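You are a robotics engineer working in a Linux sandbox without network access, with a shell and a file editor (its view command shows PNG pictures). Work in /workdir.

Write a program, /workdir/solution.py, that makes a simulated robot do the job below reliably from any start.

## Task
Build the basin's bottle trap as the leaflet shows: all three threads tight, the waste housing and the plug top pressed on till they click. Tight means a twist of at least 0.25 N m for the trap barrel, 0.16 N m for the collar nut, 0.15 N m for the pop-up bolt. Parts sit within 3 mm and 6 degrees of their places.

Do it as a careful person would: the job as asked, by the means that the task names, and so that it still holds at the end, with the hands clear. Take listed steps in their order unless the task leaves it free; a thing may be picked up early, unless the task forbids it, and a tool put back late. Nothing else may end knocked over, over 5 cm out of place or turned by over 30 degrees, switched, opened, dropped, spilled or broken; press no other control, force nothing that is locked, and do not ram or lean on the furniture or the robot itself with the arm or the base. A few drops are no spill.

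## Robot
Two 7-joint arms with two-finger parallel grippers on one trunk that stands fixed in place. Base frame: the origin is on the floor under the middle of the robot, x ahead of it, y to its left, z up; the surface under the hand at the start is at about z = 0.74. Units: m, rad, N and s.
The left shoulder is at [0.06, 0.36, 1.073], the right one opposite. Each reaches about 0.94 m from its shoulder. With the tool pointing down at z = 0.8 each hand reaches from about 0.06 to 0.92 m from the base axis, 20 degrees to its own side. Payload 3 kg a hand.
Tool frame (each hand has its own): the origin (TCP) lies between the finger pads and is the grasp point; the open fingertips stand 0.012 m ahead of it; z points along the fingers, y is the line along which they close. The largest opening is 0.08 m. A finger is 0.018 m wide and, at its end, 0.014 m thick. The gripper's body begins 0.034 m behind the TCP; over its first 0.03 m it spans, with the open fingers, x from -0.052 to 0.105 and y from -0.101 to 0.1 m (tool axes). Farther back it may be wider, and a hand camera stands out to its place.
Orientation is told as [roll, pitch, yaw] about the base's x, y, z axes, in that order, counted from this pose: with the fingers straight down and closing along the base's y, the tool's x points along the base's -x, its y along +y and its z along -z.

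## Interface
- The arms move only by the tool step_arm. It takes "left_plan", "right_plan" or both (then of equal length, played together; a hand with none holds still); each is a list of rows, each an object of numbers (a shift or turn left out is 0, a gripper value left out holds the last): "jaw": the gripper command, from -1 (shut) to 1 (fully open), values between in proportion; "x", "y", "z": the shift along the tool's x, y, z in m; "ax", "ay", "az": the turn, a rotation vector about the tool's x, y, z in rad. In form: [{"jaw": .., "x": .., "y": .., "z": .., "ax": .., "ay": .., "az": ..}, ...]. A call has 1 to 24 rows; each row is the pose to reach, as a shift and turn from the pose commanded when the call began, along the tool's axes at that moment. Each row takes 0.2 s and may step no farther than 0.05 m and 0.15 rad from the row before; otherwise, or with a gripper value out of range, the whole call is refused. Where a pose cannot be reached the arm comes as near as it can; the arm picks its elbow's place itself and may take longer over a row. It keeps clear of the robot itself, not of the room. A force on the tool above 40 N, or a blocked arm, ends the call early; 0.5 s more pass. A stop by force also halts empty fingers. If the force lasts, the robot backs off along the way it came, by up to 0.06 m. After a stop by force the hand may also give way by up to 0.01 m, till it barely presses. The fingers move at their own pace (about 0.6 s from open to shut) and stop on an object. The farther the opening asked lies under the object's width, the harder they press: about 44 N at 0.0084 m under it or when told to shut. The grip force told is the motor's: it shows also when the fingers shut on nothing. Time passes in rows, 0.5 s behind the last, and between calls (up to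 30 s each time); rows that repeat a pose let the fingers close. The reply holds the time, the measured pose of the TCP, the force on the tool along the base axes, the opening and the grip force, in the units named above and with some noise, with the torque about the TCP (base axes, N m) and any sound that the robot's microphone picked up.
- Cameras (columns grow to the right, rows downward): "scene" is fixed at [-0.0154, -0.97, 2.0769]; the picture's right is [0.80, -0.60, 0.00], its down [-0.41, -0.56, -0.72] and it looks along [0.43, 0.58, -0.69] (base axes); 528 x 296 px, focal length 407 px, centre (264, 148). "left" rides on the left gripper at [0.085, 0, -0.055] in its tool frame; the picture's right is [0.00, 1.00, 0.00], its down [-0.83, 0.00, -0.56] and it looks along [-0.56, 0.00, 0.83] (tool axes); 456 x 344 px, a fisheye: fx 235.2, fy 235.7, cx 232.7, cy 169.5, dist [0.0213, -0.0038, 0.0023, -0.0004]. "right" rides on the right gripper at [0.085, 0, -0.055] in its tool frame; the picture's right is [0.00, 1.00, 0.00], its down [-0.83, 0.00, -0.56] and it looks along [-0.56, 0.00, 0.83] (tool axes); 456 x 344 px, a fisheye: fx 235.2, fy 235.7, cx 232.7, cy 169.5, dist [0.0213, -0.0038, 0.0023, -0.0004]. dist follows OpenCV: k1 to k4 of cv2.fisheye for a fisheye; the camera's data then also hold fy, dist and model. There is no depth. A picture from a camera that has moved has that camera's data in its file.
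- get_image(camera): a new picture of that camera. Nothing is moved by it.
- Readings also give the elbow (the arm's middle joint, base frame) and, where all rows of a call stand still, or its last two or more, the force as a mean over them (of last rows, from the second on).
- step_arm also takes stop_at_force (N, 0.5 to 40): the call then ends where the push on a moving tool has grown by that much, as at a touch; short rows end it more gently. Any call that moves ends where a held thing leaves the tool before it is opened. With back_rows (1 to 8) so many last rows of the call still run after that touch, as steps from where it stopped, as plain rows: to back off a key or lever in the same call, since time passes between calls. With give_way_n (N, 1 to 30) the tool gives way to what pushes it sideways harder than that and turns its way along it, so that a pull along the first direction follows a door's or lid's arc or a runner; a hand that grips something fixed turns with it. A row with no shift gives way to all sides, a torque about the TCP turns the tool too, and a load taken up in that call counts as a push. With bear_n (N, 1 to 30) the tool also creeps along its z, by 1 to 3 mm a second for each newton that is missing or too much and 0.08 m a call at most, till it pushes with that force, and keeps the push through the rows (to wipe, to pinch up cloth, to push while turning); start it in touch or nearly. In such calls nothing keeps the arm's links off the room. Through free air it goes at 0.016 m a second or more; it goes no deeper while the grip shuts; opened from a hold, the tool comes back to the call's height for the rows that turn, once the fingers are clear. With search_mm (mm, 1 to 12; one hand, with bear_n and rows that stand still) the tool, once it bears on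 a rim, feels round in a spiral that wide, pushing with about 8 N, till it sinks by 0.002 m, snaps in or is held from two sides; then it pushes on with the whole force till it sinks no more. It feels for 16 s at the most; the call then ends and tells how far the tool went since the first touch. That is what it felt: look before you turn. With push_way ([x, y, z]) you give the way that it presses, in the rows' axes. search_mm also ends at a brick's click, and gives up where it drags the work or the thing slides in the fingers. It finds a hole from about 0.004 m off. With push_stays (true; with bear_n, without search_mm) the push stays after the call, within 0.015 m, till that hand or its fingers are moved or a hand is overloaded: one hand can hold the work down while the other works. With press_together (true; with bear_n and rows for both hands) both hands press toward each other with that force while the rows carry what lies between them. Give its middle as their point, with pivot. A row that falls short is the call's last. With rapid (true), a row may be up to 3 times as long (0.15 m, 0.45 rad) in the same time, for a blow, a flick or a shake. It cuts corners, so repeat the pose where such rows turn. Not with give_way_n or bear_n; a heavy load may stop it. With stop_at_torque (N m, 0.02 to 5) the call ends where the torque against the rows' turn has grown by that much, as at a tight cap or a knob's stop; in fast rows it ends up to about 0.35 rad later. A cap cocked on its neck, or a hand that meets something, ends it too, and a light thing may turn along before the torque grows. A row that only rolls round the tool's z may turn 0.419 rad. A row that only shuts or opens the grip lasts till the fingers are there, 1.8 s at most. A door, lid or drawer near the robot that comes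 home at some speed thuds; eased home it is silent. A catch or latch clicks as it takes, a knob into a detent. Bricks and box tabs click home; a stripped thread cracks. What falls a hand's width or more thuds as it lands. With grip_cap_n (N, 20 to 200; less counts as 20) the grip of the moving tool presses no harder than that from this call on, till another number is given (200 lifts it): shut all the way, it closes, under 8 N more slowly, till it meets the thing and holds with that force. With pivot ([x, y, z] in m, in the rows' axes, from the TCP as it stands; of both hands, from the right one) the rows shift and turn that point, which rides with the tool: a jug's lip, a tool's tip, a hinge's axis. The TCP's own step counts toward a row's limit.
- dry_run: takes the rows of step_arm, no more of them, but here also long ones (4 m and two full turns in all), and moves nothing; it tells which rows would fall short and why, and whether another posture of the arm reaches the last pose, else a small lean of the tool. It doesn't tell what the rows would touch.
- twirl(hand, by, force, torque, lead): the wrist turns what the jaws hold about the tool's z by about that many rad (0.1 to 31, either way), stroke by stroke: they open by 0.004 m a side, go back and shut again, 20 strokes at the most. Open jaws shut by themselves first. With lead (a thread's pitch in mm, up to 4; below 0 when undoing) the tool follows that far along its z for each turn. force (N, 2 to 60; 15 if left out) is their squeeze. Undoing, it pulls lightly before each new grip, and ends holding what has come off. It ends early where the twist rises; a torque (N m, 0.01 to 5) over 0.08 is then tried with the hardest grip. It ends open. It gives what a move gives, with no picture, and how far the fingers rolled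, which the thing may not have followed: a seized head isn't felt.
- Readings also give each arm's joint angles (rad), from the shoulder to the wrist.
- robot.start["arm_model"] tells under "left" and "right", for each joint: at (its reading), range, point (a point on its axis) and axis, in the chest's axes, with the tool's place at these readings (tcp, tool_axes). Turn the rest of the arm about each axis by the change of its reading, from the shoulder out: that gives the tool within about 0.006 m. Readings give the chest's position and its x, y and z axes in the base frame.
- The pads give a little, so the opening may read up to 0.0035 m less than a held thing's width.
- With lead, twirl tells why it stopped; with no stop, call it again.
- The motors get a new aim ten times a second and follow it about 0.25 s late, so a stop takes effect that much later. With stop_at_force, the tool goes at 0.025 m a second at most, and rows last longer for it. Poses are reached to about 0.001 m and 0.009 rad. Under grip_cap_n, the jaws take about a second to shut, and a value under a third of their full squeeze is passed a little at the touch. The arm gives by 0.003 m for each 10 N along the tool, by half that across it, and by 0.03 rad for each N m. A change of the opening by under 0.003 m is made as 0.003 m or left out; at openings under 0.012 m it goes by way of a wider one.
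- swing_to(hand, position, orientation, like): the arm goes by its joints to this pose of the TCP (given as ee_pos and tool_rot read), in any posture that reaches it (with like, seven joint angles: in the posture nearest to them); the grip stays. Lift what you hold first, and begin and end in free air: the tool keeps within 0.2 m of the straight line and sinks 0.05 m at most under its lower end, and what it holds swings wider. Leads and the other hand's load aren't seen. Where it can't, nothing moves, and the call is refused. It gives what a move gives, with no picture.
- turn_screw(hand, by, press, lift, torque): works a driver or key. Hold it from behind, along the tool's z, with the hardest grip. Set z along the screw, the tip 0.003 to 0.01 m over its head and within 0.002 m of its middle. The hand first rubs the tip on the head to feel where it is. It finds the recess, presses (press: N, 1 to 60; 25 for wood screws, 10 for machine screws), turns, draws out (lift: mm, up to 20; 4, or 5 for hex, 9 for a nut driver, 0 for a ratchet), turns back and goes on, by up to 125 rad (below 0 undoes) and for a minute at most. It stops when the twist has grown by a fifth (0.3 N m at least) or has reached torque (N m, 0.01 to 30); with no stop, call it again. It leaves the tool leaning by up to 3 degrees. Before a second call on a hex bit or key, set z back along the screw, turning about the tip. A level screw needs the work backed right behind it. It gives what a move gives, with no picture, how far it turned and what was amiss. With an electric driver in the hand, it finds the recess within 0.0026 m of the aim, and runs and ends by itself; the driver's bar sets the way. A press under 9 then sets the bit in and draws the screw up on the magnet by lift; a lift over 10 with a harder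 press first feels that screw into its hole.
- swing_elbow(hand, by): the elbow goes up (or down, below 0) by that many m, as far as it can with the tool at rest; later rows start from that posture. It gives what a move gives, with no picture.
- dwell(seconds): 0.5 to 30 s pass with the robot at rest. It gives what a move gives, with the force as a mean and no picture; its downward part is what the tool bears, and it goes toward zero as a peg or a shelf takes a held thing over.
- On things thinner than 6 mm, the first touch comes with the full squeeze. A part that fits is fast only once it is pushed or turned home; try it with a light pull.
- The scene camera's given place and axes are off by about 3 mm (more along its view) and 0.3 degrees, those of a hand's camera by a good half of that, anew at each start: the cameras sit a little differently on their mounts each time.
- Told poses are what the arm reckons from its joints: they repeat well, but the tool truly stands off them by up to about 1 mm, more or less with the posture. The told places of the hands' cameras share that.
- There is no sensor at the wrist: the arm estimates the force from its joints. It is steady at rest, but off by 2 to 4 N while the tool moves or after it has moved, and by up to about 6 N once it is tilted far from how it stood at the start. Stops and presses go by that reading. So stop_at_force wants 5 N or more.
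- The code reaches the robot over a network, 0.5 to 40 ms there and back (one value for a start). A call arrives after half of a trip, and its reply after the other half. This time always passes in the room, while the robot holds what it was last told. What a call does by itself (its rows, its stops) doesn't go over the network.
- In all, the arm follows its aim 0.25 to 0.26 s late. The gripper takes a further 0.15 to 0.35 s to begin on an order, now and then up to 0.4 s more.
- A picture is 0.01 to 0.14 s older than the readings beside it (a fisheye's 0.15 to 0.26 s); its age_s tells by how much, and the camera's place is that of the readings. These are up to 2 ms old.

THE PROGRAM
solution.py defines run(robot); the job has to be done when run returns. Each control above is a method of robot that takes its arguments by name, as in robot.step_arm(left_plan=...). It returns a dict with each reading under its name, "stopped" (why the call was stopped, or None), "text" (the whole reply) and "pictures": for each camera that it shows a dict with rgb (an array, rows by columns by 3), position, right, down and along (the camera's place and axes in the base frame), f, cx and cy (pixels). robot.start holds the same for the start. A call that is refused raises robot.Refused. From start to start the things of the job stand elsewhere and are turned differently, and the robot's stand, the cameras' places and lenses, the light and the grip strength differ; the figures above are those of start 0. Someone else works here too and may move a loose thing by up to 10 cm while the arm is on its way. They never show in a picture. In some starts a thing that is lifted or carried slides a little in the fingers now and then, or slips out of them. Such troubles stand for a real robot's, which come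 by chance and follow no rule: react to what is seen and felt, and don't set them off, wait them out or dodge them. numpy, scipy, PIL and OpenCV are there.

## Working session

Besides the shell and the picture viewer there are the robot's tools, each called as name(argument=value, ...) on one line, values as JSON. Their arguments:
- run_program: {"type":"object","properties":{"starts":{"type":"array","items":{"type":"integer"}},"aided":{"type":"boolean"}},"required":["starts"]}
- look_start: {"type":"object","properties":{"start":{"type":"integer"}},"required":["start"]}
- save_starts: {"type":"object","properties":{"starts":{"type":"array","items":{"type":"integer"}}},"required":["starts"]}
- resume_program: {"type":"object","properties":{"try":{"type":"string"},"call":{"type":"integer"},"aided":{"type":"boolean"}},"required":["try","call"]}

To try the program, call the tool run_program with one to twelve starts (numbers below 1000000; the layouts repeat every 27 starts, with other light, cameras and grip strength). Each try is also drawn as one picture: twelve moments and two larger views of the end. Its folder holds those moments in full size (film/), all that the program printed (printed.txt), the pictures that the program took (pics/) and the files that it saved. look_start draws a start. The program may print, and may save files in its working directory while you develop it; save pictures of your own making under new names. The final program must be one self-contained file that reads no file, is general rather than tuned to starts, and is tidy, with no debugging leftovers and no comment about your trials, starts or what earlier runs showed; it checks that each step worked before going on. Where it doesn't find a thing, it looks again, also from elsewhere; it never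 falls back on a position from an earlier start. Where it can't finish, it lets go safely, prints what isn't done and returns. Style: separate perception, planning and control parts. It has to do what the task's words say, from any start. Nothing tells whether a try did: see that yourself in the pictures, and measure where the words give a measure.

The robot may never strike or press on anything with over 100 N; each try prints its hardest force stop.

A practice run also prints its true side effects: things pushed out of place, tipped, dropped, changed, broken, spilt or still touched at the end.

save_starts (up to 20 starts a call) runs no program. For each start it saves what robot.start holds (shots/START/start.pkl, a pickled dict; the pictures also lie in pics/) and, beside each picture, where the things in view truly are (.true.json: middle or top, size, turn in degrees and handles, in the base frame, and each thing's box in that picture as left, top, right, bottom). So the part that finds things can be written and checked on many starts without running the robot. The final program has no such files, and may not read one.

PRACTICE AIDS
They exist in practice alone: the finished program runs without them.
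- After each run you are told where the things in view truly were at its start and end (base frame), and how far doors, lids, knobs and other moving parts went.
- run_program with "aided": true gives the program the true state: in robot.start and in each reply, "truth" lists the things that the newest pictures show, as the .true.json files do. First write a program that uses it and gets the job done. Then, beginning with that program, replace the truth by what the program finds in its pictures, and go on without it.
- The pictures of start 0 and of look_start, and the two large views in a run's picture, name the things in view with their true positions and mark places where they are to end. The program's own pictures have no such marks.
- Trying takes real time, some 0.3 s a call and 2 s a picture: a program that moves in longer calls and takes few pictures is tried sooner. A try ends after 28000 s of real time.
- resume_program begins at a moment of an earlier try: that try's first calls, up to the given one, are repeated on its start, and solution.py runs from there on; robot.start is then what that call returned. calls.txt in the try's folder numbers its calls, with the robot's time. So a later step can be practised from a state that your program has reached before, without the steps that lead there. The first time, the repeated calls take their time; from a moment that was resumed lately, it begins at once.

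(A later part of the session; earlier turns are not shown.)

```bash
cd /workdir; cat src/30_perception.py
```

```text
# ======================================================================
# Perception
# ======================================================================

SURE, DOUBTFUL = 0.56, 0.36
# The trap's own rims bear out some parts even where they are missing; these need a higher score there.
SEEN_ON_TRAP = {"tube": 0.5, "nut": 0.44, "housing": 0.45, "flange": 0.58, "plug": 0.48}
TINTED = ("green", "blue", "red", "brass")
STILL = np.zeros((1, 3))
# How far a fit may shift and turn a thing: a loose one, one on its floor, one that rests level there,
# one on the trap, and one on the trap whose height is known.
FREE = (0.004, 0.004, 0.004, 0.15, 0.15, 0.15)
GROUNDED = (0.004, 0.004, 0.0002, 0.05, 0.05, 0.15)
FLAT = (0.004, 0.004, 0.0002, 0.002, 0.002, 0.15)
ON_TRAP = (0.002, 0.002, 0.002, 0.015, 0.015, 0.1)
AT_HEIGHT = (0.002, 0.002, 0.0003, 0.01, 0.01, 0.1)


class View:
    """A hand camera's picture with the camera's model and the hand's pose."""

    BINS = 12

    def __init__(self, picture, hand, tool, opening, mounts):
        self.hand, self.tool, self.opening, self.mounts = hand, tool, opening, mounts
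        u, _, v = np.linalg.svd(np.array([picture["right"], picture["down"], picture["along"]], float).T)
        self.told = Pose(picture["position"], u @ v)
        self.focal = np.array([picture["f"], picture.get("fy", picture["f"])])
        self.centre = np.array([picture["cx"], picture["cy"]])
        self.distortion = np.r_[picture["dist"][::-1], 1.0]
        image = cv2.GaussianBlur(np.asarray(picture["rgb"], np.float32), (0, 0), 0.6)
        self.size = image.shape[:2]
        self.open_to = self._sight_range()
        sample = image[self.open_to > 1][::5] + 10
        image /= np.median(sample / sample.mean(axis=1, keepdims=True), axis=0)
        red, green, blue = np.moveaxis(image, 2, 0)
        self.light = (red + green + blue) / 3
        self.warm, self.leafy = (red - blue) / (3 * self.light + 30), (green - (red + blue) / 2) / (3 * self.light + 30)
        self._kept = {}

    @property
    def camera(self):
        return self.told @ self.mounts[self.hand]

    def seen_from(self, frame):
        """The same view in another frame."""
        view = copy.copy(self)
        view.told, view.tool = frame.inverse() @ self.told, frame.inverse() @ self.tool
        return view

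    def project(self, points):
        p = self.camera.local(points)
        aside = np.sqrt(p[..., 0] ** 2 + p[..., 1] ** 2) + 1e-12
        angle = np.minimum(np.arctan2(aside, p[..., 2]), 1.6)
        scale = angle * np.polyval(self.distortion, angle * angle) / aside
        return p[..., :2] * scale[..., None] * self.focal + self.centre

    def slopes(self, points):
        """How the pixels move with the points: one 3 by 2 matrix a point."""
        return (self.project(points[:, None] + 1e-5 * np.eye(3)) - self.project(points)[:, None]) / 1e-5

    def _sight_range(self):
        """For each pixel, how far the view is free of the hand itself."""
        free = np.full(self.size, 9.0, np.float32)
        half = self.opening / 2
        blocks = [[(-0.01, 0.019, y, y + 0.021, -0.06, -0.035)] for y in np.arange(-0.105, 0.1, 0.021)]
        for side in (-1, 1):
            pad = (-0.009, 0.009, side * half, side * (half + 0.013), -0.007, 0.012)
            knuckle = (-0.008, 0.008, side * (half + 0.005), side * (half + 0.016), -0.012, -0.005)
            root = (-0.008, 0.008, side * (half + 0.016), side * (half + 0.03), -0.04, -0.028)
            blocks += [[pad], [knuckle, root]]
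        for boxes in blocks:
            corners = self.tool(np.array([(x, y, z) for b in boxes for x in b[:2] for y in b[2:4] for z in b[4:]]))
            hull = cv2.convexHull(np.rint(self.project(corners)).astype(np.int32))
            cv2.fillConvexPoly(free, hull, float(np.linalg.norm(corners - self.camera.t, axis=1).min()))
        v, u = np.indices(self.size)
        free[np.hypot((u - self.centre[0]) / self.focal[0], (v - self.centre[1]) / self.focal[1]) > 1.1] = 0
        free[[0, -1]], free[:, [0, -1]] = 0, 0
        return cv2.erode(free, np.ones((5, 5), np.uint8))

    def spots(self, points):
        """The flat index of each point's pixel, and whether the camera sees that far there."""
        pixels = (self.project(points) + 0.5).astype(np.int32)
        index = pixels[..., 1].clip(0, self.size[0] - 1) * self.size[1] + pixels[..., 0].clip(0, self.size[1] - 1)
        ray = points - self.camera.t
        return index, self.open_to.take(index) ** 2 > np.einsum("...i,...i", ray, ray)

    def shows(self, points):
        return self.spots(points)[1]

    def _keep(self, key, make):
        if key not in self._kept:
            self._kept[key] = make()
        return self._kept[key]

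    def features(self, tinted):
        """The picture's channels, weighted for a thing that stands out by its hue or by its brightness."""
        weights = (0.25, 150, 150) if tinted else (1, 60, 60)
        return self._keep(("features", tinted),
                          lambda: np.dstack([self.light, self.warm, self.leafy]) * np.float32(weights))

    def edge_maps(self, tinted):
        """How much each pixel's neighbourhood looks like an edge, for each direction of the edge's normal."""
        def make():
            gx, gy = (cv2.Sobel(self.features(tinted), cv2.CV_32F, *order) / 8 for order in ((1, 0), (0, 1)))
            xx, xy, yy = (gx * gx).sum(axis=2), (gx * gy).sum(axis=2), (gy * gy).sum(axis=2)
            strength, angle = np.sqrt(xx + yy), 0.5 * np.arctan2(2 * xy, xx - yy)
            v, u = np.indices(self.size, np.float32)
            sure = np.clip((strength - 1.5) / (8 if tinted else 5), 0, 1)
            for side in (-1, 1):
                sure *= strength >= cv2.remap(strength, u + side * np.cos(angle), v + side * np.sin(angle),
                                              cv2.INTER_LINEAR)
            layers = [sure * np.maximum(np.cos(2 * angle - 2 * np.pi * k / self.BINS), 0) ** 3
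                      for k in range(self.BINS)]
            maps = np.array([cv2.GaussianBlur(cv2.dilate(layer, np.ones((3, 3))), (0, 0), 0.8) for layer in layers])
            return (maps - 0.7 * np.roll(maps, self.BINS // 2, axis=0)).astype(np.float16)
        return self._keep(("edges", tinted), make)

    def colour_map(self, colour):
        """Which pixels may belong to a thing of this colour."""
        def make():
            warm, leafy = self.warm, self.leafy
            neutral = (np.abs(warm) < 0.09) & (np.abs(leafy) < 0.035)
            return {"green": leafy > 0.06, "blue": warm < -0.12, "red": (leafy < -0.05) & (warm > 0.06),
                    "brass": (warm > 0.13) & (leafy > 0.005), "wood": (warm > 0.08) & (np.abs(leafy) < 0.035),
                    "white": neutral & (self.light > 115), "black": self.light < 70, "neutral": neutral}[colour]
        return self._keep(colour, make)

    def find_edges(self, pixels, normals, reach, tinted):
        """The offset of the likeliest edge along each normal and how clear it is."""
        offsets = np.arange(-reach - 1, reach + 1.01, 0.5)
        along = normals[:, ::-1] * (1, -1)
        profile = 0
        for aside in (-1, 0, 1):
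            at = (pixels + aside * along)[:, None] + offsets[:, None] * normals[:, None]
            profile += cv2.remap(self.features(tinted), at.astype(np.float32), None, cv2.INTER_CUBIC) / 3
        slope = np.linalg.norm(profile[:, 2:] - profile[:, :-2], axis=2)
        low, mid, high = slope[:, :-2], slope[:, 1:-1], slope[:, 2:]
        offsets = offsets[2:-2]
        merit = ((mid >= low) & (mid > high)) * np.sqrt(mid) * np.exp(-0.7 * (offsets / reach) ** 2)
        n, best = np.arange(len(pixels)), merit.argmax(axis=1)
        low, mid, high = low[n, best], mid[n, best], high[n, best]
        fine = 0.25 * (high - low) / np.maximum(2 * mid - low - high, 1e-3)
        return offsets[best] + np.clip(fine, -0.5, 0.5), (merit[n, best] > 0) * np.clip((mid - 1.5) / 8, 0, 1)


class Contour:
    """The edges of a thing that a view should show."""

    def __init__(self, view, name, pose, others=(), spacing=3.0, clipped=True):
        shape, eye = SHAPES[name], view.camera.t
        distance = np.linalg.norm(pose(shape.middle) - eye)
        stride = max(1, int(round(spacing * distance / view.focal[0] / Lathe.STEP)))
        points, tangents, weights, places = shape.edges(pose.local(eye), stride)
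        points, tangents = pose(points), tangents @ pose.R.T
        seen = view.shows(points) if clipped else np.ones(len(points), bool)
        for other, place in others:
            if other != name:
                seen &= ~SHAPES[other].hides(place.local(points), place.local(eye))
        self.points, self.places, self.tinted = points[seen], places[seen], shape.colour in TINTED
        self.pixels, self.slopes = view.project(self.points), view.slopes(self.points)
        along = np.einsum("ni,nij->nj", tangents[seen], self.slopes)
        self.weights = weights[seen] * np.minimum(np.linalg.norm(along, axis=1) * distance / view.focal[0], 1)
        self.normals = unit(along[:, ::-1] * (1, -1))
        angles = np.arctan2(self.normals[:, 1], self.normals[:, 0])
        self.layers = np.rint(angles / np.pi * View.BINS).astype(int) % View.BINS * view.open_to.size


def fit(things, views, spreads, others=(), reaches=(4, 3, 2, 1.5, 1.5), calibrate=False):
    """Moves the things' poses, and with calibrate the cameras' mounts, till their edges meet the pictures'.

    spreads holds, for each thing, how far its shift and turn may lie off the first guess, by base axes.
    Returns the new poses and, for each thing, the share of its edges that were found.
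    """
    names, poses, mounts = list(things), dict(things), views[0].mounts
    size, first_mount = 6 * (len(names) + len(HANDS)), 6 * len(names)
    mount_spread = [0.002, 0.002, 0.003, 0.003, 0.003, 0.003] if calibrate else [1e-9] * 6
    stiffness = np.r_[np.concatenate([spreads[n] for n in names]), np.tile(mount_spread, len(HANDS))] ** -2.0
    drift = np.zeros(size)
    if calibrate:
        drift[first_mount:] = np.concatenate([np.r_[mounts[h].t, turn_of(mounts[h].R)] for h in HANDS])
    for reach in reaches:
        blocks = []
        for k, name in enumerate(names):
            middle = poses[name](SHAPES[name].middle)
            for view in views:
                contour = Contour(view, name, poses[name], [*poses.items(), *others])
                if len(contour.points) < 6:
                    continue
                offset, clear = view.find_edges(contour.pixels, contour.normals, reach, name == "bolt")
                push = np.einsum("nij,nj->ni", contour.slopes, contour.normals)
                row, camera, m = np.zeros((len(push), size)), view.camera, first_mount + 6 * HANDS.index(view.hand)
                row[:, 6 * k:6 * k + 6] = np.c_[push, np.cross(contour.points - middle, push)]
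                row[:, m:m + 6] = -np.c_[push @ camera.R, np.cross(contour.points - camera.t, push) @ camera.R]
                blocks.append((row, offset, contour.weights * clear, contour.weights, np.full(len(push), k)))
        if not blocks:
            return poses, dict.fromkeys(names, 0.0)
        rows, offsets, weights, wanted, owners = (np.concatenate(column) for column in zip(*blocks))
        step = np.zeros(size)
        for width in (reach, reach / 2, reach / 3, reach / 3):
            trust = weights / (1 + ((offsets - rows @ step) / width) ** 2) ** 2
            step = np.linalg.solve((rows.T * trust) @ rows + np.diag(stiffness),
                                   rows.T @ (trust * offsets) - stiffness * drift)
        drift += step
        for name, change in zip(names, step.reshape(-1, 6)):
            poses[name] = poses[name].turned(change[3:], poses[name](SHAPES[name].middle)).shifted(change[:3])
        if calibrate:
            for hand, change in zip(HANDS, step[first_mount:].reshape(-1, 6)):
                mounts[hand] = mounts[hand] @ Pose(change[:3], turn(change[3:]))
    met = np.minimum(2 * weights, wanted) * np.exp(-0.5 * ((offsets - rows @ step) / 0.7) ** 2)
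    return poses, {n: met[owners == k].sum() / (wanted[owners == k].sum() + 3) for k, n in enumerate(names)}


def colour_share(name, pose, views, shifts=STILL, others=()):
    """For each shift of the pose, the share of the thing's skin in view that has its colour."""
    shape, matching, in_view = SHAPES[name], 0, 1
    for view in views:
        eye = view.camera.t
        points = shape.skin[(unit(pose.local(eye) - shape.skin) * shape.normals).sum(axis=1) > 0.4]
        points = pose(points[np.linspace(0, len(points) - 1, 48 if others else 24).astype(int)])
        for thing, place in ((name, pose), *others):
            points = points[~SHAPES[thing].hides(place.local(points), place.local(eye))]
        index, seen = view.spots(points + shifts[:, None])
        matching += (seen & view.colour_map(shape.colour).take(index)).sum(axis=1)
        in_view += seen.sum(axis=1)
    return matching / in_view


def edge_score(name, pose, views, shifts=STILL, turns=STILL, others=(), spacing=3.0):
    """How well the pictures' edges bear out the pose, for each small turn (rows) and each shift (columns)."""
    middle, turns = pose(SHAPES[name].middle), Rotation.from_rotvec(turns).as_matrix()
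    found, sought, whole = 0, 0, 1e-9
    for view in views:
        contour = Contour(view, name, pose, others, spacing, clipped=False)
        turned = np.einsum("kij,nj->kni", turns, contour.points - middle) + middle
        index, seen = view.spots(turned[:, None] + shifts[:, None])
        found += (seen * view.edge_maps(contour.tinted).take(index + contour.layers)) @ contour.weights
        sought, whole = sought + seen @ contour.weights, max(whole, contour.weights.sum())
    return found / (sought + 0.15 * whole)


def colour_factor(share):
    return np.clip(share / 0.4 - 0.4, 0, 1)


def lattice(steps, counts):
    """Vectors that are sums of whole multiples of the steps, up to the counts either way."""
    multiples = np.stack(np.meshgrid(*[np.arange(-n, n + 1) for n in counts]), axis=-1)
    return multiples.reshape(-1, len(counts)) @ np.array(steps)


def sharpen(name, pose, views, others, shift, twist):
    """Tries poses round a guess, twice and finer the second time; shift and twist are the first steps."""
    for scale, spacing in ((1.0, 7.0), (0.4, 5.0)):
        turns = lattice(pose.R.T * twist * scale, (2, 2, 0) if SHAPES[name].round else (2, 1, 1))
        shifts = lattice(np.eye(3) * shift * scale, (3, 3, 2) if scale == 1 else (2, 2, 2))
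        score = edge_score(name, pose, views, shifts, turns, others, spacing)
        score *= 1 - 0.01 * np.linalg.norm(turns, axis=1)[:, None] / twist
        k, m = np.unravel_index(score.argmax(), score.shape)
        pose = pose.turned(turns[k], pose(SHAPES[name].middle)).shifted(shifts[m])
    return pose


def settle(name, guess, views, others, spread=FREE, known=False):
    """Fits one thing from a guess. Returns how well the pictures bear the result out, and the pose.

    The colour counts less for a thing that is known to be there, since the hand may shade it.
    """
    poses, met = fit({name: guess}, views, {name: spread}, others, (3, 2.5, 2, 1.5, 1.5))
    pose = poses[name]
    edges = max(edge_score(name, pose, views, others=others)[0, 0], 0)
    colour = max(colour_factor(colour_share(name, pose, views)[0]), 0.7 * known)
    if SHAPES[name].round:
        pose = Pose(pose.t, axes_from(pose.axis, guess.R[:, 0]))
    return float(np.sqrt(met[name] * edges * colour)), pose


def refit(name, guess, views, world):
    """Fits a loose part near where it was last seen, and sets it on its floor if the pictures allow that."""
    shape, others = SHAPES[name], world.others(name)
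    starts = (guess, sharpen(name, guess, views, others, 0.002, 0.06))
    score, pose = max((settle(name, start, views, others, known=True) for start in starts), key=lambda found: found[0])
    middle, level = pose(shape.middle), nearest_rest(name, pose)
    sight = sum(unit(middle - view.camera.t) for view in views)
    choices = [(level, FLAT)] * int(shape.round and pose.gap(Pose(R=level))[1] < 0.2) + [(pose.R, GROUNDED)]
    for R, spread in choices:
        rest = Pose(middle - R @ shape.middle, R)
        lift = (world.floor(rest(shape.skin), -0.002) - rest(shape.skin)[:, 2]).max()
        if -0.006 < lift < 0.012:
            found = settle(name, rest.shifted(lift * sight / min(sight[2], -0.5)), views, others, spread, known=True)
            if found[0] > (0.75 if lift > 0.002 else 0.9) * score:
                return found
    return score, pose


def fit_held(name, guess, view):
    """A held part's pose in the tool frame: near the guess, unless the picture clearly shows that it has slid.

    Between the pads it can only slide downward and swing about them.
    """
    downward = -view.tool.R[2] * (1, 0, 1)
    pads = Pose(PAD_CENTRE * Z, axes_from(downward, np.cross(Y, downward)))
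    views, guess = [view.seen_from(view.tool @ pads)], pads.inverse() @ guess
    across = 0.001 if name in RINGS else 0.0004
    score, near = settle(name, guess, views, (), (0.0007, across, 0.0007, 10 * across, 0.03, 0.008), known=True)
    best = (score, guess.toward(near, 0.5))
    if score < 0.7:
        shifts = lattice([0.001 * X, 0.001 * Z], (2, 12)) + 0.008 * Z
        swung = [guess.turned(angle * Y, 0 * Z) for angle in np.arange(-0.9, 0.91, 0.05)]
        scores = np.array([edge_score(name, pose, views, shifts)[0] for pose in swung])
        k, m = np.unravel_index(scores.argmax(), scores.shape)
        spread = (0.0005, across, 0.002, 10 * across, 0.05, 0.008)
        slid = settle(name, swung[k].shifted(shifts[m]), views, (), spread, known=True)
        if slid[0] > 1.2 * score:
            best = slid
    return best[0], pads @ best[1]


def fit_on_trap(name, views, world):
    """Fits a part that should sit on the trap's axis, at any height that it may have there and turned any way."""
    step, others, seat = STEPS[name], world.others(name), world.place_for(name, STEPS[name].seat)
    name = "stem" if name == "sieve" else name
    shifts = lattice([0.001 * X, 0.001 * Y, Z], (2, 2, 0))
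    shifts = np.concatenate([shifts + z * Z for z in np.arange(0, step.entry - step.seat + 0.003, 0.0015)])
    guesses = [seat] if SHAPES[name].round else spun(seat, np.arange(0, 2 * np.pi, 0.07))
    scores = np.array([edge_score(name, guess, views, shifts, others=others)[0] for guess in guesses])
    k, m = np.unravel_index(scores.argmax(), scores.shape)
    starts = [guesses[k], guesses[k].shifted(shifts[m])]
    best = max((settle(name, start, views, others, ON_TRAP, known=True) for start in starts), key=lambda found: found[0])
    if best[0] < SURE:
        for start in (starts[1], starts[1].at_height(BOARD_Z + step.entry)):
            askew = settle(name, sharpen(name, start, views, others, 0.003, 0.16), views, others, known=True)
            if askew[0] > 1.25 * best[0]:
                best = askew
    return best[0] * (colour_share(name, best[1], views, others=others)[0] > 0.35), best[1]


def fit_lean(views, world):
    """The turn about its foot by which the trap, believed to stand upright, leans in the holder."""
    leans = lattice([0.015 * X, 0.015 * Y], (10, 10))
    scores = [sum(edge_score(name, world.things[name].turned(lean, world.board.t), views)[0, 0]
                  for name in world.built if name in ("barrel", "nut", "housing")) for lean in leans]
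    return leans[np.argmax(scores)]


def thread_ripple(pose, view):
    """How strongly the picture ripples with the pitch of the bolt's thread at the bolt's foot."""
    heights = np.arange(0.002, 0.0105, 0.0001)
    bearings = azimuth(pose.local(view.camera.t)) + np.linspace(-0.9, 0.9, 13)
    points = pose(np.array([[0.004 * heading(b) + z * Z for z in heights] for b in bearings]))
    seen = view.shows(points) & ~SHAPES["bolt"].hides(pose.local(points).reshape(-1, 3),
                                                      pose.local(view.camera.t)).reshape(points.shape[:2])
    if seen.mean() < 0.5:
        return np.nan
    light = np.log(cv2.remap(view.light, view.project(points).astype(np.float32), None, cv2.INTER_CUBIC).clip(0) + 20)
    light -= cv2.blur(light, (int(round(THREADS["bolt"].pitch / 0.0001)) | 1, 1))
    weights = seen * np.hanning(len(heights))
    waves = np.exp(2j * np.pi * np.outer(heights, np.linspace(0.92, 1.08, 5)) / THREADS["bolt"].pitch)
    lines = (light * weights) @ waves / weights.sum()
    return 100 * max(np.abs(np.exp(1j * lag * bearings) @ lines).max() for lag in np.arange(-3, 3.1, 0.5))


def best_views(views, point, count):
    """The nearest of the views that have the point in their picture."""
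    near = [v for v in views if between(unit(point - v.camera.t), v.camera.axis) < 1.0]
    return sorted(near, key=lambda v: np.linalg.norm(point - v.camera.t) + 0.1 * (not v.shows(point)))[:count]


def resting_poses(name, tilt):
    """The thing's poses on a floor at height 0 with its middle over the origin, for a tilt in degrees."""
    shape, level = SHAPES[name], tilt in (0, 180)
    rolls = (0,) if shape.round or level else (np.pi / 2 - 0.19, 0.19 - np.pi / 2)
    for yaw in np.linspace(0, 2 * np.pi, 1 if shape.round and level else 24, endpoint=False):
        for roll in rolls:
            R = turn(yaw * Z) @ turn(np.radians(tilt) * Y) @ turn(roll * Z)
            middle = R @ shape.middle
            yield Pose([-middle[0], -middle[1], -(shape.skin @ R[2]).min()], R)


def nearest_rest(name, pose):
    """The axes nearest to the pose's with which a part stands or lies on a level floor."""
    up = pose.R[2]
    ups = [rest.R[2] for tilt in set(RESTS[name]) & {0, 90, 180} for rest in resting_poses(name, tilt)]
    if SHAPES[name].round:
        ups = [np.hypot(u[0], u[1]) * heading(azimuth(up)) + u[2] * Z for u in ups]
    best = max(ups, key=lambda u: u @ up)
    return pose.R @ turn(unit(np.cross(best, up)) * between(best, up))


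def is_possible(name, pose, world):
    """Whether a thing could rest so: on the floor, and not within another."""
    skin = pose(SHAPES[name].skin)
    above, near = skin[:, 2] - world.floor(skin, -0.004), skin[:, 2] - world.floor(skin, 0.004)
    if above.min() < -0.006 or near.min() > 0.012 or world.at_easel(pose(SHAPES[name].middle)):
        return False
    return all((SHAPES[other].distance(place.local(skin)) < -0.001).mean() < 0.03
               for other, place in world.others(name))


def patches(name, rest, views, world, low, high):
    """Splits the bounds into patches: a centre, its views and the shifts from it at which the colour fits.

    Patches with much of the thing's colour on the board come first.
    """
    counts = np.ceil((high - low) / 0.11).astype(int)
    size, found = (high - low) / counts, []
    step = 0.003 if SHAPES[name].round and abs(rest.axis[2]) > 0.99 else 0.005
    grid = lattice([step * X, step * Y], (size / 2 / step + 1).astype(int))
    for index in np.ndindex(*counts):
        centre = np.r_[low + (np.array(index) + 0.5) * size, BOARD_Z]
        near = best_views(views, centre, 3)
        if near:
            shifts = grid + (world.floor(centre + grid) - BOARD_Z)[:, None] * Z
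            share = colour_share(name, rest.shifted(centre), near, shifts) * ~world.at_easel(centre + shifts)
            for other, _ in world.others(name):
                share *= np.linalg.norm((centre + shifts - world.middle(other))[:, :2], axis=1) > 0.022
            if share.max() > 0.22:
                hope = (share ** 4 * np.where(shifts[:, 2] < -0.004, 0.02, 1)).sum()
                found.append((hope, centre, near, shifts[share > 0.22]))
    return [patch[1:] for patch in sorted(found, key=lambda patch: -patch[0])]


def guesses_in(name, rests, patch):
    """The likeliest poses in a patch, with their scores."""
    centre, near, shifts = patch
    found = []
    for rest in rests:
        pose = rest.shifted(centre)
        score = edge_score(name, pose, near, shifts, spacing=5.0)[0] * colour_factor(colour_share(name, pose, near, shifts))
        for _ in range(2):
            best = score.argmax()
            found.append((score[best], pose.shifted(shifts[best])))
            score = score * (np.linalg.norm(shifts - shifts[best], axis=1) > 0.015)
    return sorted(found, key=lambda guess: -guess[0])[:4]


def search(name, views, world, low, high, tilts=None, enough=SURE):
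    """Looks for a thing that rests with its middle within the bounds. Returns the best score and pose."""
    best, others = (0.0, None), world.others(name)
    for tilt in tilts or RESTS[name]:
        rests = list(resting_poses(name, tilt))
        todo, guesses = patches(name, rests[0], views, world, low, high), []
        while todo:
            count = len(todo) if len(rests) == 1 else 1 if best[0] == 0 and len(todo) > 12 else 3
            guesses += [guess for patch in todo[:count] for guess in guesses_in(name, rests, patch)]
            todo, guesses = todo[count:], sorted(guesses, key=lambda guess: -guess[0])
            for _ in range(6 if len(rests) == 1 or not todo else 2):
                if not guesses or guesses[0][0] < max(0.07, 0.25 * best[0]):
                    break
                guess = guesses.pop(0)[1]
                near = best_views(views, guess(SHAPES[name].middle), 4)
                score, pose = settle(name, sharpen(name, guess, near[:3], others, 0.003, 0.16), near, others)
                if score > best[0] and is_possible(name, pose, world):
                    best = (score, pose)
            if best[0] > enough:
                return best
    return best


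def find_board(views, low, high):
    """The board's pose, from the holder in its middle and its outline; None if it isn't seen."""
    score, holder = search("holder", views, World(), low, high, (0,))
    if score < 0.3:
        return None
    guesses = [Pose([*holder.t[:2], BOARD_Z], turn(yaw * Z)) for yaw in np.arange(-0.6, 0.6, 0.008)]
    board = max(guesses, key=lambda guess: edge_score("board", guess, views)[0, 0])
    board = fit({"board": board}, views, {"board": [0.002, 0.002, 1e-6, 1e-6, 1e-6, 0.02]})[0]["board"]
    return Pose([*holder.t[:2], BOARD_Z], board.R)


def calibrate(views, world):
    """Corrects the cameras' mounts, and the world's things with them, from views of them from many sides."""
    spreads = {name: FLAT if name in ("holder", "base") else FREE for name in world.things}
    things = {name: pose for name, pose in world.things.items() if name not in ("peg", "socket")}
    things = fit(things, views, spreads, reaches=(6, 5, 4, 3, 2, 1.5), calibrate=True)[0]
    world.things.update(things)
    world.set_board(Pose(things["holder"].t, world.board.R).at_height(BOARD_Z))
```

```bash
cd /workdir; cat lg.sh; cat dv.py; cat devtail.py; grep -n "tight with\|While\|Stopping" runs/038_start22/printed.txt | cut -c1-200
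```

```text
#!/bin/bash
# lg.sh run from to [width]
awk -v a=$2 -v b=$3 '$1>=a && $1<=b || $1!~/^[0-9]+$/' /workdir/runs/$1/log.txt | sed -E 's/ +/ /g; s/\(v[0-9 v]+\)//; s/ \. / /' | cut -c1-${4:-190}
import glob,pickle,numpy as np,cv2
def build(upto='99'):
    return ''.join(open(f).read() for f in sorted(glob.glob('/workdir/src/*.py')) if f.split('/')[-1][:2]<=upto)
exec(compile(build(),'built','exec'))
TN={'hair sieve':'sieve','base seal':'seal','dip tube':'tube','tube washer':'washer','waste gasket':'gasket','strainer flange':'flange','trap barrel':'barrel','collar nut':'nut','waste housing':'housing','pop-up bolt':'bolt','plug top':'plug','trap base':'base','grey draining board':'holder'}
def rpy2R(r): return Rotation.from_euler('xyz',r).as_matrix()@np.diag([-1.,1,-1])
def tpose(t):
    n=TN[t['name']]; s=SHAPES[n]; c=np.array(t['centre']); y=np.radians(t['yaw'])
    if n=='holder': return Pose([c[0],c[1],BOARD_Z])
    if t['tilt']>60:
        a=heading(y-np.pi/2)*(-1 if n=='bolt' else 1); ti=np.radians(t['tilt']); a=a*np.sin(ti)+Z*np.cos(ti); R=axes_from(a,heading(y))
    else: R=axes_from(Z,heading(y))
    off=s.middle+(0.0175*X if n=='barrel' else 0)
    P=Pose(c-R@off,R)
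    if t['tilt']==0 and abs(P.t[2]-BOARD_Z)<0.0012: P.t[2]=BOARD_Z
    return P
def loadrun(run):
    S=pickle.load(open(f'/workdir/runs/{run}/saved.pkl','rb')); mounts={h:Pose() for h in HANDS}; out=[]
    for s in S:
        h=s['cam']
        if h=='scene': continue
        r=s['read']; v=View(s['pic'],h,Pose(r[h+'_ee_pos'],rpy2R(r[h+'_tool_rot'])),r[h+'_width'],mounts)
        v.name=s['name']; v.rgb=s['pic']['rgb']; v.raw={TN[t['name']]:t for t in (s['truth'] or []) if t['name'] in TN}; v.truth={k:tpose(t) for k,t in v.raw.items()}; out.append(v)
    return out
def draw(v,things,sc=3,crop=None,mask=False,label=''):
    im=np.ascontiguousarray(v.rgb).copy()
    if mask: im[v.open_to<1]=(im[v.open_to<1]*0.7+np.array([60,0,60])).astype(np.uint8)
    im=cv2.resize(im,None,fx=sc,fy=sc,interpolation=cv2.INTER_CUBIC)
    for n,p in things.items():
        c=Contour(v,n,p,things.items())
        for q,w in zip(c.pixels,c.weights):
            cv2.circle(im,tuple(np.rint(((q+0.5)*sc-0.5)*16).astype(int)),16,(255,0,0) if w>0.4 else (255,0,255),-1,cv2.LINE_AA,4)
    if crop is not None:
        c,r=crop; u=((v.project(c)+0.5)*sc).astype(int); r=int(r*sc); im=np.pad(im,((r,r),(r,r),(0,0)))
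        u=np.clip(u,0,np.array(im.shape[1::-1])-2*r); im=im[u[1]:u[1]+2*r,u[0]:u[0]+2*r]
    im=np.ascontiguousarray(im[::-1,::-1]); cv2.putText(im,label,(4,16),0,0.55,(255,255,0),2); return im
def sheet(ims,cols,out='/workdir/tmp/a.png'):
    H=max(i.shape[0] for i in ims);W=max(i.shape[1] for i in ims)
    ims=[np.pad(i,((0,H-i.shape[0]),(0,W-i.shape[1]),(0,0))) for i in ims]
    while len(ims)%cols: ims.append(np.zeros_like(ims[0]))
    cv2.imwrite(out,np.vstack([np.hstack(ims[i:i+cols]) for i in range(0,len(ims),cols)])[:,:,::-1])
def load2(run):
    S=pickle.load(open(f'/workdir/runs/{run}/saved.pkl','rb')); V=loadrun(run)
    for k,(s,v) in enumerate(zip(S,V)):
        v.k=k; v.mounts={h:Pose(*p) for h,p in s['mounts'].items()}; v.things={n:Pose(*p) for n,p in s['things'].items()}; v.built=s['built']; v.read=s['read']
    return V
def wld(v):
    w=World(); w.things=dict(v.things); w.built=list(v.built); w.board=Pose(w.things['holder'].t,turn(Z*(azimuth(w.things['peg'].t-w.things['holder'].t)-np.arctan2(.32,.06)))); return w
def byname(V,*ns): return [next(v for v in V if int(v.name)==n) for n in ns]
def start_of(run):
    return pickle.load(open(sorted(glob.glob(f'/workdir/runs/{run}/state*.pkl'))[0],'rb'))['start']
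def fp(x): return f'<{x.t[0]*1000:.1f} {x.t[1]*1000:.1f} {x.t[2]*1000:.1f} t{np.degrees(x.tilt):.1f} x{np.degrees(azimuth(x.R[:,0])):.0f}>'


# ---- dev ----
import pickle, traceback, functools
_S=dict(n=0,saved=[],depth=0,rig=None,truth={},t0=time.time()); _F=open('log.txt','w')
_TN={'hair sieve':'sieve','base seal':'seal','dip tube':'tube','tube washer':'washer','waste gasket':'gasket','strainer flange':'flange','trap barrel':'barrel','collar nut':'nut','waste housing':'housing','pop-up bolt':'bolt','plug top':'plug','trap base':'base'}
def _f(x):
    if isinstance(x,Pose): return f'<{x.t[0]*1000:.1f} {x.t[1]*1000:.1f} {x.t[2]*1000:.1f} t{np.degrees(x.tilt):.1f} x{np.degrees(azimuth(x.R[:,0])):.0f}>'
    if isinstance(x,(float,np.floating)): return f'{x:.4g}'
    if isinstance(x,np.ndarray): return str(np.round(x,4).tolist())
    if isinstance(x,Carry): return f'Carry({x.cost:.1f} {x.hand} {_f(x.grasp)})'
    if isinstance(x,Grasp): return f'G{_f(x.tool)}w{x.width}'
    if isinstance(x,(tuple,list)): return '('+' '.join(map(_f,x))+')' if len(x)<7 else f'[{len(x)}]'
    if isinstance(x,View): return f'v{x.k}'
    if isinstance(x,(str,int,bool,np.bool_)) or x is None: return str(x)
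    return '.'
def _log(*a):
    r=_S['rig']; _F.write(f"{_S['n']:4d} {r.readings['time_s'] if r else 0:6.0f} "+' '*_S['depth']+' '.join(map(_f,a))+'\n'); _F.flush()
_print=print
def print(*a): _log('PRINT',*a); _print(f"[{_S['n']}]",*[str(x)[:170] for x in a])
def _tr(n):
    t=_S['truth'].get(n)
    return f"TRUTH {t['centre']} t{t['tilt']} y{t['yaw']}" if t else ''
def _trace(owner,name,after=None,enter=True):
    f=owner[name] if isinstance(owner,dict) else getattr(owner,name)
    def g(*a,**k):
        args=a if isinstance(owner,dict) else a[1:]
        if enter: _log(name,*args)
        _S['depth']+=1; t=time.process_time()
        try: r=f(*a,**k)
        finally: _S['depth']-=1
        t=time.process_time()-t
        if not enter: _log(name,*args,'->',r,after(a,r) if after else '',f'cpu{t:.0f}' if t>2 else '')
        return r
    owner.__setitem__(name,g) if isinstance(owner,dict) else setattr(owner,name,g)
_call=Rig.call
def _c(self,control,**k):
    _S['n']+=1; _S['rig']=self; r=_call(self,control,**k)
    if r.get('stopped') and 'as was asked' not in r['stopped']: _log('STOPPED',r['stopped'])
    for l in r['text'].split('\n'):
        if 'heard' in l or 'fall short' in l: _log('TEXT',l[:220])
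    return r
Rig.call=_c
_look=Rig.look
def _l(self,hand):
    v=_look(self,hand); v.k=len(_S['saved']); R=self.readings
    _S['truth']={_TN[t['name']]:t for t in R.get('truth') or [] if t['name'] in _TN}
    _S['saved'].append(dict(name=str(_S['n']),cam=hand,pic=R['pictures'][hand],truth=R.get('truth'),read={k:x for k,x in R.items() if k.startswith(hand)},
        things={k:(p.t,p.R) for k,p in _S['job'].world.things.items()},built=list(_S['job'].world.built),mounts={h:(m.t,m.R) for h,m in self.mounts.items()}))
    return v
Rig.look=_l
def _mid(a,r):
    if r[1] is None: return ''
    off=SHAPES[a[0]].middle+(0.0175*X if a[0]=='barrel' else 0); return f'mid{_f(r[1](off))} '+_tr(a[0])
def _held(a,r):
    off=SHAPES[a[0]].middle+(0.0175*X if a[0]=='barrel' else 0); d=a[1].gap(r[1]); return f'd{_f(r[1].t-a[1].t)} a{d[1]:.3f} mid{_f((a[2].tool@r[1])(off))} '+_tr(a[0])
G=globals()
for n in('refit','fit_on_trap','search'): _trace(G,n,_mid,False)
_trace(G,'fit_held',_held,False); _trace(G,'thread_ripple',None,False)
_trace(Rig,'feel',lambda a,r:f'at{_f(a[0].pose(a[1]))} F{_f(a[0].force(a[1]))}',False)
_trace(Rig,'grip',lambda a,r:f"w{a[0].width(a[1])} f{a[0].readings[a[1]+'_finger_force']}",False)
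_trace(Rig,'push',lambda a,r:f'z{a[0].pose(a[1]).t[2]:.4f} F{_f(a[0].force(a[1]))}',False)
_trace(Rig,'strains',None,False); _trace(Hands,'sink',None,False); _trace(G,'fit_lean',None,False); _trace(Rig,'swing')
for n in('to_trap','to_free_spot','outlet_turn'): _trace(Planner,n,None,False)
for n in('travel','_leave','take','let_go','lower','press','wind','twist','pass_over'): _trace(Hands,n)
for n in('survey','relocate','find','inspect','look_at'): _trace(Scout,n)
for n in('recover','move_aside','set_down','put_on','press_on','turn_part','tighten','hold_trap','release_trap','turn_over','straighten','check_last_step'): _trace(Job,n)
_trace(Scout,'aim_at',lambda a,r:_f(a[0].world.things[a[1]])+_tr(a[1]),False)
_install=Job.install
def _i(self,name):
    _log('=====',name,f"real{time.time()-_S['t0']:.0f} cpu{time.process_time():.0f}"); _dump(self); return _install(self,name)
_tighten=Job.tighten
def _t(self,name): _dump(self); return _tighten(self,name)
Job.tighten=_t
def _dump(self):
    w=self.world; P=lambda p:(p.t,p.R)
    pickle.dump(dict(things={k:P(p) for k,p in w.things.items()},board=P(w.board),built=w.built,mounts={h:P(m) for h,m in self.rig.mounts.items()},done=self.done,fastened=self.fastened,at_work=self.hands.at_work,inspected=self.scout.inspected,start=_S['start'],n=_S['n'],readings={k:x for k,x in self.rig.readings.items() if k not in('pictures','truth')}),open(f"state{_S['n']}.pkl",'wb'))
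Job.install=_i
def run(robot):
    st=pickle.load(open(RESUME,'rb')) if RESUME else None
    if st:
        for k,x in {**st['readings'],**st['start']}.items(): robot.start.setdefault(k,x)
    _S['start']={k:robot.start[k] for k in('arm_model','chest position','chest axes')}
    job=_S['job']=Job(robot); _S['rig']=job.rig
    try:
        try:
            if st:
                w=job.world; w.board=Pose(*st['board']); w.things.update({k:Pose(*p) for k,p in st['things'].items()}); w.built+=st['built']; job.done+=st['done']; job.fastened|=st.get('fastened',set())
                job.rig.mounts.update({h:Pose(*p) for h,p in st['mounts'].items()}); job.hands.at_work.update(st['at_work']); job.scout.inspected|=st['inspected']; _S['n']=st['n']
                if 'EXTRA' in G: EXTRA(job)
                for name in STEPS:
                    if name not in job.done: job.attempt(lambda:job.build_up_to(name),f'fitting the {name}')
            else: job.build()
        except Setback as s: print(f'Stopping: {s}')
        job.finish()
    except Exception: _print(traceback.format_exc()[-900:]); _log(traceback.format_exc())
    finally: pickle.dump(_S['saved'],open('saved.pkl','wb'))
1:[140] While fitting the barrel: the barrel is not where it was
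2:[399] The barrel is tight with a twist of 0.34 N m
3:[424] While fitting the tube: stopped in row 5 (left hand): the held thing left the tool; the commanded pose is now the measured one
4:[644] The nut is tight with a twist of 0.21 N m
5:[720] While fitting the gasket: stopped in row 16 (left hand): the held thing left the tool; the commanded pose is now the measured one
6:[976] The bolt is tight with a twist of 0.22 N m
7:[1095] While fitting the plug: the plug does not sit right on the trap
8:[1137] While fitting the plug: the plug is not where it was
9:[1174] While fitting the plug: the plug is not where it was
10:[1208] While fitting the plug: the plug is not where it was
11:[1243] While fitting the plug: the plug is not where it was
12:[1279] While fitting the plug: the plug is not where it was
13:[1314] While fitting the plug: the plug is not where it was
14:[1353] While fitting the plug: the plug is not where it was
15:[1353] Stopping: gave up fitting the plug
```

```bash
cd /workdir; ./lg.sh 038_start22 976 1140 230 | grep -v 'travel\|_leave\|swing'
```

```text
 976 1525 PRINT The bolt is tight with a twist of 0.22 N m
 977 1525 look_at [0.7421, 0.0677, 0.978] 0.13 2 
 983 1535 fit_on_trap bolt  -> (0.4407 <740.2 68.4 909.1 t0.2 x0>) mid[0.7403, 0.0683, 0.9391] TRUTH [0.74, 0.069, 0.941] t0 y-164.0 
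 983 1535 ===== plug real2791 cpu282
 983 1535 inspect plug
 983 1535 look_at [0.8247, -0.307, 0.7549] 0.16
 994 1554 refit plug <824.8 -301.3 746.1 t33.0 x89>  -> (0.6412 <824.6 -305.5 745.7 t25.0 x89>) mid[0.8246, -0.31, 0.7553] TRUTH [0.824, -0.309, 0.756] t25 y-136.0 
 994 1554 refit plug <824.6 -314.4 764.8 t155.0 x89>  -> (0.4111 <824.8 -320.4 769.1 t148.9 x90>) mid[0.8262, -0.3152, 0.7601] TRUTH [0.824, -0.309, 0.756] t25 y-136.0 
 994 1554 to_trap plug () -> Carry(0.4 right G<0.8 -0.0 18.5 t164.0 x-0>w0.058) 
 999 1565 refit plug <824.6 -305.5 745.7 t25.0 x90>  -> (0.5598 <825.0 -306.3 744.4 t24.5 x90>) mid[0.8248, -0.3106, 0.754] TRUTH [0.824, -0.309, 0.756] t25 y-136.0 
1002 1567 refit plug <825.0 -306.3 744.4 t24.5 x90>  -> (0.5792 <825.0 -306.2 745.3 t25.6 x90>) mid[0.8248, -0.3107, 0.7548] TRUTH [0.824, -0.309, 0.756] t25 y-136.0 
1002 1567 take right plug G<0.8 -0.0 18.5 t164.0 x-0>w0.058
1006 1573 feel right <824.7 -313.4 762.4 t170.3 x90> -> 0.0004495 at<824.6 -313.0 762.4 t170.2 x90> F[0.7, 0.4, 1.9] 
1007 1575 grip right 0.058 200 -> None w0.0568 f33.3 
1008 1576 put_on right plug [24]
1009 1576 fit_held plug <4.3 0.0 18.0 t164.0 x-0> v160 -> (0.5676 <-0.8 -0.0 23.8 t172.4 x0>) d[-0.0051, -0.0, 0.0058] a0.146 mid[0.8251, -0.3129, 0.7792] TRUTH [0.825, -0.309, 0.786] t24 y-137.0 
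1015 1585 fit_held plug <-0.8 -0.0 23.8 t172.4 x0> v162 -> (0.4814 <-0.9 -0.1 23.7 t172.2 x0>) d[-0.0001, -0.0, -0.0001] a0.002 mid[0.7404, 0.0687, 1.0024] TRUTH [0.735, 0.066, 1.007] t7 y-14.0 
1015 1585 aim_at bolt  ((plug <739.2 65.6 992.8 t0.1 x164>) (plug <740.4 68.7 991.9 t0.1 x-150>)) -> True <741.8 68.3 909.3 t0.1 x0>TRUTH [0.74, 0.069, 0.941] t0 y-164.0 
1015 1585 lower right <738.3 66.2 984.3 t172.2 x-150> 0.01 0.003
1016 1587 feel right <738.3 66.2 997.3 t172.2 x-150> -> 0.0002522 at<738.1 66.1 997.3 t172.3 x-150> F[0.8, 0.1, 1.6] 
1018 1590 feel right <738.3 66.2 980.3 t172.2 x-150> 0.003 -> 0.009868 at<738.1 66.3 990.2 t171.9 x-150> F[0.7, 0.0, 1.8] 
1018 1590 sink right <738.3 66.2 984.3 t172.2 x-150> 0.013 0.004 -> 0.005865 
1020 1592 feel right <739.6 66.2 997.3 t172.2 x-150> -> 0.0005999 at<739.7 66.8 997.3 t172.4 x-150> F[0.1, 0.1, -0.4] 
1023 1596 feel right <739.6 66.2 980.3 t172.2 x-150> 0.003 -> 0.009601 at<740.2 65.6 989.9 t172.1 x-150> F[0.4, 0.6, 1.1] 
1023 1596 sink right <739.6 66.2 984.3 t172.2 x-150> 0.013 0.004 -> 0.005565 
1025 1598 feel right <737.0 66.2 997.3 t172.2 x-150> -> 0.0006017 at<736.8 65.7 997.1 t172.1 x-150> F[1.2, -0.3, 0.5] 
1028 1602 feel right <737.0 66.2 980.3 t172.2 x-150> 0.003 -> 0.009785 at<737.4 66.7 990.1 t172.2 x-150> F[0.5, -0.8, 2.7] 
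1028 1602 sink right <737.0 66.2 984.3 t172.2 x-150> 0.013 0.004 -> 0.005765 
1030 1604 feel right <739.0 67.3 997.3 t172.2 x-150> -> 0.0006502 at<738.9 66.7 997.2 t172.2 x-150> F[0.1, 1.0, 0.6] 
1033 1608 feel right <739.0 67.3 980.3 t172.2 x-150> 0.003 -> 0.009368 at<738.8 67.2 989.7 t171.9 x-150> F[0.5, 0.5, 1.3] 
1033 1608 sink right <739.0 67.3 984.3 t172.2 x-150> 0.013 0.004 -> 0.005365 
1035 1610 feel right <737.7 65.1 997.3 t172.2 x-150> -> 0.000336 at<737.4 64.9 997.4 t172.3 x-150> F[0.6, 1.1, 0.1] 
1037 1614 feel right <737.7 65.1 980.3 t172.2 x-150> 0.003 -> 0.009474 at<737.7 65.5 989.8 t172.3 x-150> F[0.8, 0.4, 1.6] 
1037 1614 sink right <737.7 65.1 984.3 t172.2 x-150> 0.013 0.004 -> 0.005465 
1039 1616 feel right <737.7 67.3 997.3 t172.2 x-150> -> 0.0007583 at<738.2 66.8 997.2 t172.3 x-150> F[-0.6, -0.7, 0.5] 
1042 1620 feel right <737.7 67.3 980.3 t172.2 x-150> 0.003 -> 0.009098 at<737.8 68.1 989.4 t172.1 x-150> F[0.6, -0.2, 1.9] 
1042 1620 sink right <737.7 67.3 984.3 t172.2 x-150> 0.013 0.004 -> 0.005065 
1044 1622 feel right <739.0 65.1 997.3 t172.2 x-150> -> 0.0008493 at<738.2 65.3 997.6 t172.6 x-150> F[0.4, 1.3, -0.4] 
1048 1626 feel right <739.0 65.1 980.3 t172.2 x-150> 0.003 -> 0.00918 at<739.4 65.4 989.5 t172.0 x-150> F[0.6, 0.6, 2.1] 
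1048 1626 sink right <739.0 65.1 984.3 t172.2 x-150> 0.013 0.004 -> 0.005165 
1050 1629 feel right <740.6 67.5 997.3 t172.2 x-150> -> 0.0002765 at<740.8 67.6 997.2 t172.5 x-150> F[0.0, -0.9, 0.8] 
1052 1632 feel right <740.6 67.5 980.3 t172.2 x-150> 0.003 -> 0.009008 at<741.3 68.0 989.3 t172.3 x-150> F[1.1, -0.2, 2.5] 
1052 1632 sink right <740.6 67.5 984.3 t172.2 x-150> 0.013 0.004 -> 0.004965 
1054 1634 feel right <736.1 64.9 997.3 t172.2 x-150> -> 0.0008639 at<736.0 65.3 998.1 t172.3 x-150> F[2.4, 0.9, 0.2] 
1058 1639 feel right <736.1 64.9 980.3 t172.2 x-150> 0.003 -> 0.009169 at<735.8 64.9 989.5 t172.2 x-150> F[1.1, 0.9, 2.1] 
1058 1639 sink right <736.1 64.9 984.3 t172.2 x-150> 0.013 0.004 -> 0.005165 
1060 1641 feel right <738.3 68.8 997.3 t172.2 x-150> -> 0.0007462 at<738.4 68.7 996.6 t172.5 x-150> F[-0.5, -0.3, 0.6] 
1063 1645 feel right <738.3 68.8 980.3 t172.2 x-150> 0.003 -> 0.00898 at<738.8 69.0 989.3 t172.0 x-150> F[1.5, 0.5, 0.7] 
1063 1645 sink right <738.3 68.8 984.3 t172.2 x-150> 0.013 0.004 -> 0.004965 
1065 1648 feel right <738.3 63.6 997.3 t172.2 x-150> -> 0.0006808 at<738.0 63.8 997.9 t172.5 x-150> F[0.1, 0.2, 0.2] 
1068 1652 feel right <738.3 63.6 980.3 t172.2 x-150> 0.003 -> 0.009068 at<738.1 63.6 989.4 t171.9 x-150> F[1.6, 0.9, 2.1] 
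1068 1652 sink right <738.3 63.6 984.3 t172.2 x-150> 0.013 0.004 -> 0.005065 
1070 1654 feel right <736.1 67.5 997.3 t172.2 x-150> -> 0.0003383 at<735.8 67.7 997.3 t172.0 x-150> F[-0.1, -1.3, -0.4] 
1072 1657 feel right <736.1 67.5 980.3 t172.2 x-150> 0.003 -> 0.008969 at<735.8 67.5 989.3 t172.1 x-150> F[0.2, -0.1, 2.2] 
1072 1657 sink right <736.1 67.5 984.3 t172.2 x-150> 0.013 0.004 -> 0.004965 
1074 1660 feel right <740.6 64.9 997.3 t172.2 x-150> -> 0.0005964 at<740.4 65.1 996.8 t172.1 x-150> F[-0.2, 0.8, 0.5] 
1077 1664 feel right <740.6 64.9 980.3 t172.2 x-150> 0.003 -> 0.008889 at<741.2 65.1 989.2 t172.4 x-150> F[0.4, 0.4, 1.7] 
1077 1664 sink right <740.6 64.9 984.3 t172.2 x-150> 0.013 0.004 -> 0.004865 
1079 1666 feel right <740.6 64.9 997.3 t172.2 x-150> -> 0.0007314 at<740.5 65.2 998.0 t172.4 x-150> F[0.4, -0.5, -0.7] 
1082 1670 feel right <740.6 64.9 980.3 t172.2 x-150> 0.003 -> 0.008789 at<741.0 65.4 989.1 t172.1 x-150> F[0.0, 0.8, 2.6] 
1082 1670 sink right <740.6 64.9 984.3 t172.2 x-150> 0.013 0.004 -> 0.004765 
1082 1670 let_go right 0.067
1083 1671 TEXT heard: thud
1084 1673 TEXT heard: thud, thud
1085 1673 look_at [0.7419, 0.0682, 0.982] 0.13 2 
1089 1679 fit_on_trap plug  -> (0.2822 <753.0 76.8 972.2 t32.3 x-4>) mid[0.7493, 0.0726, 0.9811] TRUTH [-0.027, -0.451, 0.01] t0 y126.0 
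1089 1679 look_at [0.7419, 0.0682, 0.982] 0.13 4 
1095 1688 fit_on_trap plug  -> (0.1889 <743.0 66.6 967.3 t0.2 x0>) mid[0.7431, 0.0666, 0.9778] TRUTH [-0.027, -0.451, 0.01] t0 y126.0 
1095 1688 PRINT While fitting the plug: the plug does not sit right on the trap
1095 1688 recover
1095 1688 relocate plug [0.7419, 0.0682, 0.9715]
1095 1688 look_at [0.7419, 0.0682, 0.982] 0.13 3 ()
1104 1699 fit_on_trap plug  -> (0.2233 <742.3 67.2 963.3 t0.1 x-0>) mid[0.7423, 0.0672, 0.9738] TRUTH [-0.027, -0.451, 0.01] t0 y126.0 
1104 1699 find plug [0.7419, 0.0682, 0.9715]
1104 1699 look_at [0.7419, 0.0682, 0.778] 0.25
1104 1699 search plug () [0.6119, -0.0618] [0.8719, 0.1982] -> (0 None) 
1125 1722 search plug  [0.5125, -0.4018] [0.9675, 0.5382] -> (0.4786 <516.7 467.2 752.5 t23.1 x-137>) mid[0.5126, 0.4672, 0.7621] TRUTH [-0.027, -0.451, 0.01] t0 y126.0 cpu17
1125 1722 check_last_step
1125 1722 look_at [0.7421, 0.0677, 0.978] 0.13 2 ()
1131 1746 fit_on_trap bolt  -> (0.4975 <740.3 68.4 909.3 t0.2 x0>) mid[0.7402, 0.0685, 0.9393] TRUTH [0.74, 0.069, 0.941] t0 y-164.0 
1131 1746 ===== plug real3105 cpu306
1131 1746 inspect plug
1131 1746 look_at [0.5126, 0.4672, 0.7621] 0.16
1137 1754 refit plug <516.7 467.2 752.5 t23.1 x1>  -> (0.1964 <508.1 467.1 755.3 t17.6 x1>) mid[0.5049, 0.4666, 0.7653] TRUTH [-0.027, -0.451, 0.01] t0 y126.0 
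1137 1754 search plug  [0.4876, 0.4422] [0.5376, 0.4922] -> (0.2337 <487.2 464.7 745.1 t34.3 x-30>) mid[0.4926, 0.4624, 0.7538] TRUTH [-0.027, -0.451, 0.01] t0 y126.0 
1137 1754 PRINT While fitting the plug: the plug is not where it was
1137 1754 recover
1137 1754 relocate plug [0.5126, 0.4672, 0.7621]
1137 1754 find plug [0.5126, 0.4672, 0.7621]
1137 1754 look_at [0.5126, 0.4672, 0.778] 0.25
```

```bash
cd /workdir; cat tmp/held.py; ls runs | grep -c .; ls -d runs/03[3-8]* | tr '\n' ' '; du -sh runs; df -h /workdir | tail -1
```

```text
exec(open('/workdir/dv.py').read())
import re,sys,collections,pickle
def P5(s):
    w=s.split(); t=np.array(list(map(float,w[:3])))/1000; ti=np.radians(float(w[3][1:])); return t,ti
D=collections.defaultdict(list); S=[]
for run in [r.split('/')[-1] for r in sorted(glob.glob(f'/workdir/runs/{sys.argv[1]}_*'))]:
    V=load2(run); first=None
    for l in open(f'/workdir/runs/{run}/log.txt'):
        w=l.split()
        if len(w)>2 and w[2]=='put_on': first='new'; k=0
        elif len(w)>2 and w[2] in('lower','recover'): first=None
        m=re.search(r'fit_held (\w+) <([^>]*)> v(\d+) -> \((\S+) <([^>]*)>.*mid\[([^\]]*)\]',l)
        if m and first is not None:
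            name=m.group(1); v=V[int(m.group(3))]
            mid=np.array(eval('['+m.group(6)+']')); d=(P5(m.group(5))[0]-P5(m.group(2))[0])
            if isinstance(first,str): first=(P5(m.group(2)),v.tool.local(mid)-d*0,P5(m.group(5)),m.group(2)); continue
            if name not in v.raw: continue
            true=v.tool.local(np.array(v.raw[name]['centre'])); est=v.tool.local(mid)
            # nominal middle: undo the changes of foot and tilt, in the tool's xz plane
            def middle(p): 
                s=-np.sign(p[0][0]+1e-9) if abs(p[0][0])>0.0015 else 0
                return p[0]+SHAPES[name].middle[2]*np.array([s*np.sin(p[1]),0,np.cos(p[1])])
            nom=est+middle(first[0])-middle(P5(m.group(5)))
            D[name].append(np.r_[est-true,nom-true]*1000)
for n,a in D.items():
    a=np.array(a); print(f'{n:8}',len(a),'fit',a[:,:3].mean(0).round(1),a[:,:3].std(0).round(1),'nominal',a[:,3:].mean(0).round(1),a[:,3:].std(0).round(1))
    if n in('bolt',): print(a.round(1))
84
runs/033_start1 runs/033_start5 runs/033_start7 runs/034_start1 runs/034_start5 runs/034_start7 runs/035_start7 runs/036_start0 runs/036_start1 runs/036_start10 runs/036_start11 runs/036_start15 runs/036_start19 runs/036_start2 runs/036_start3 runs/036_start4 runs/036_start5 runs/036_start6 runs/036_start8 runs/037_start6 runs/038_start12 runs/038_start13 runs/038_start14 runs/038_start16 runs/038_start17 runs/038_start18 runs/038_start20 runs/038_start21 runs/038_start22 runs/038_start23 runs/038_start7 runs/038_start9 4.0G	runs
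/dev/vda        252G  5.4G   76G   7% /
```

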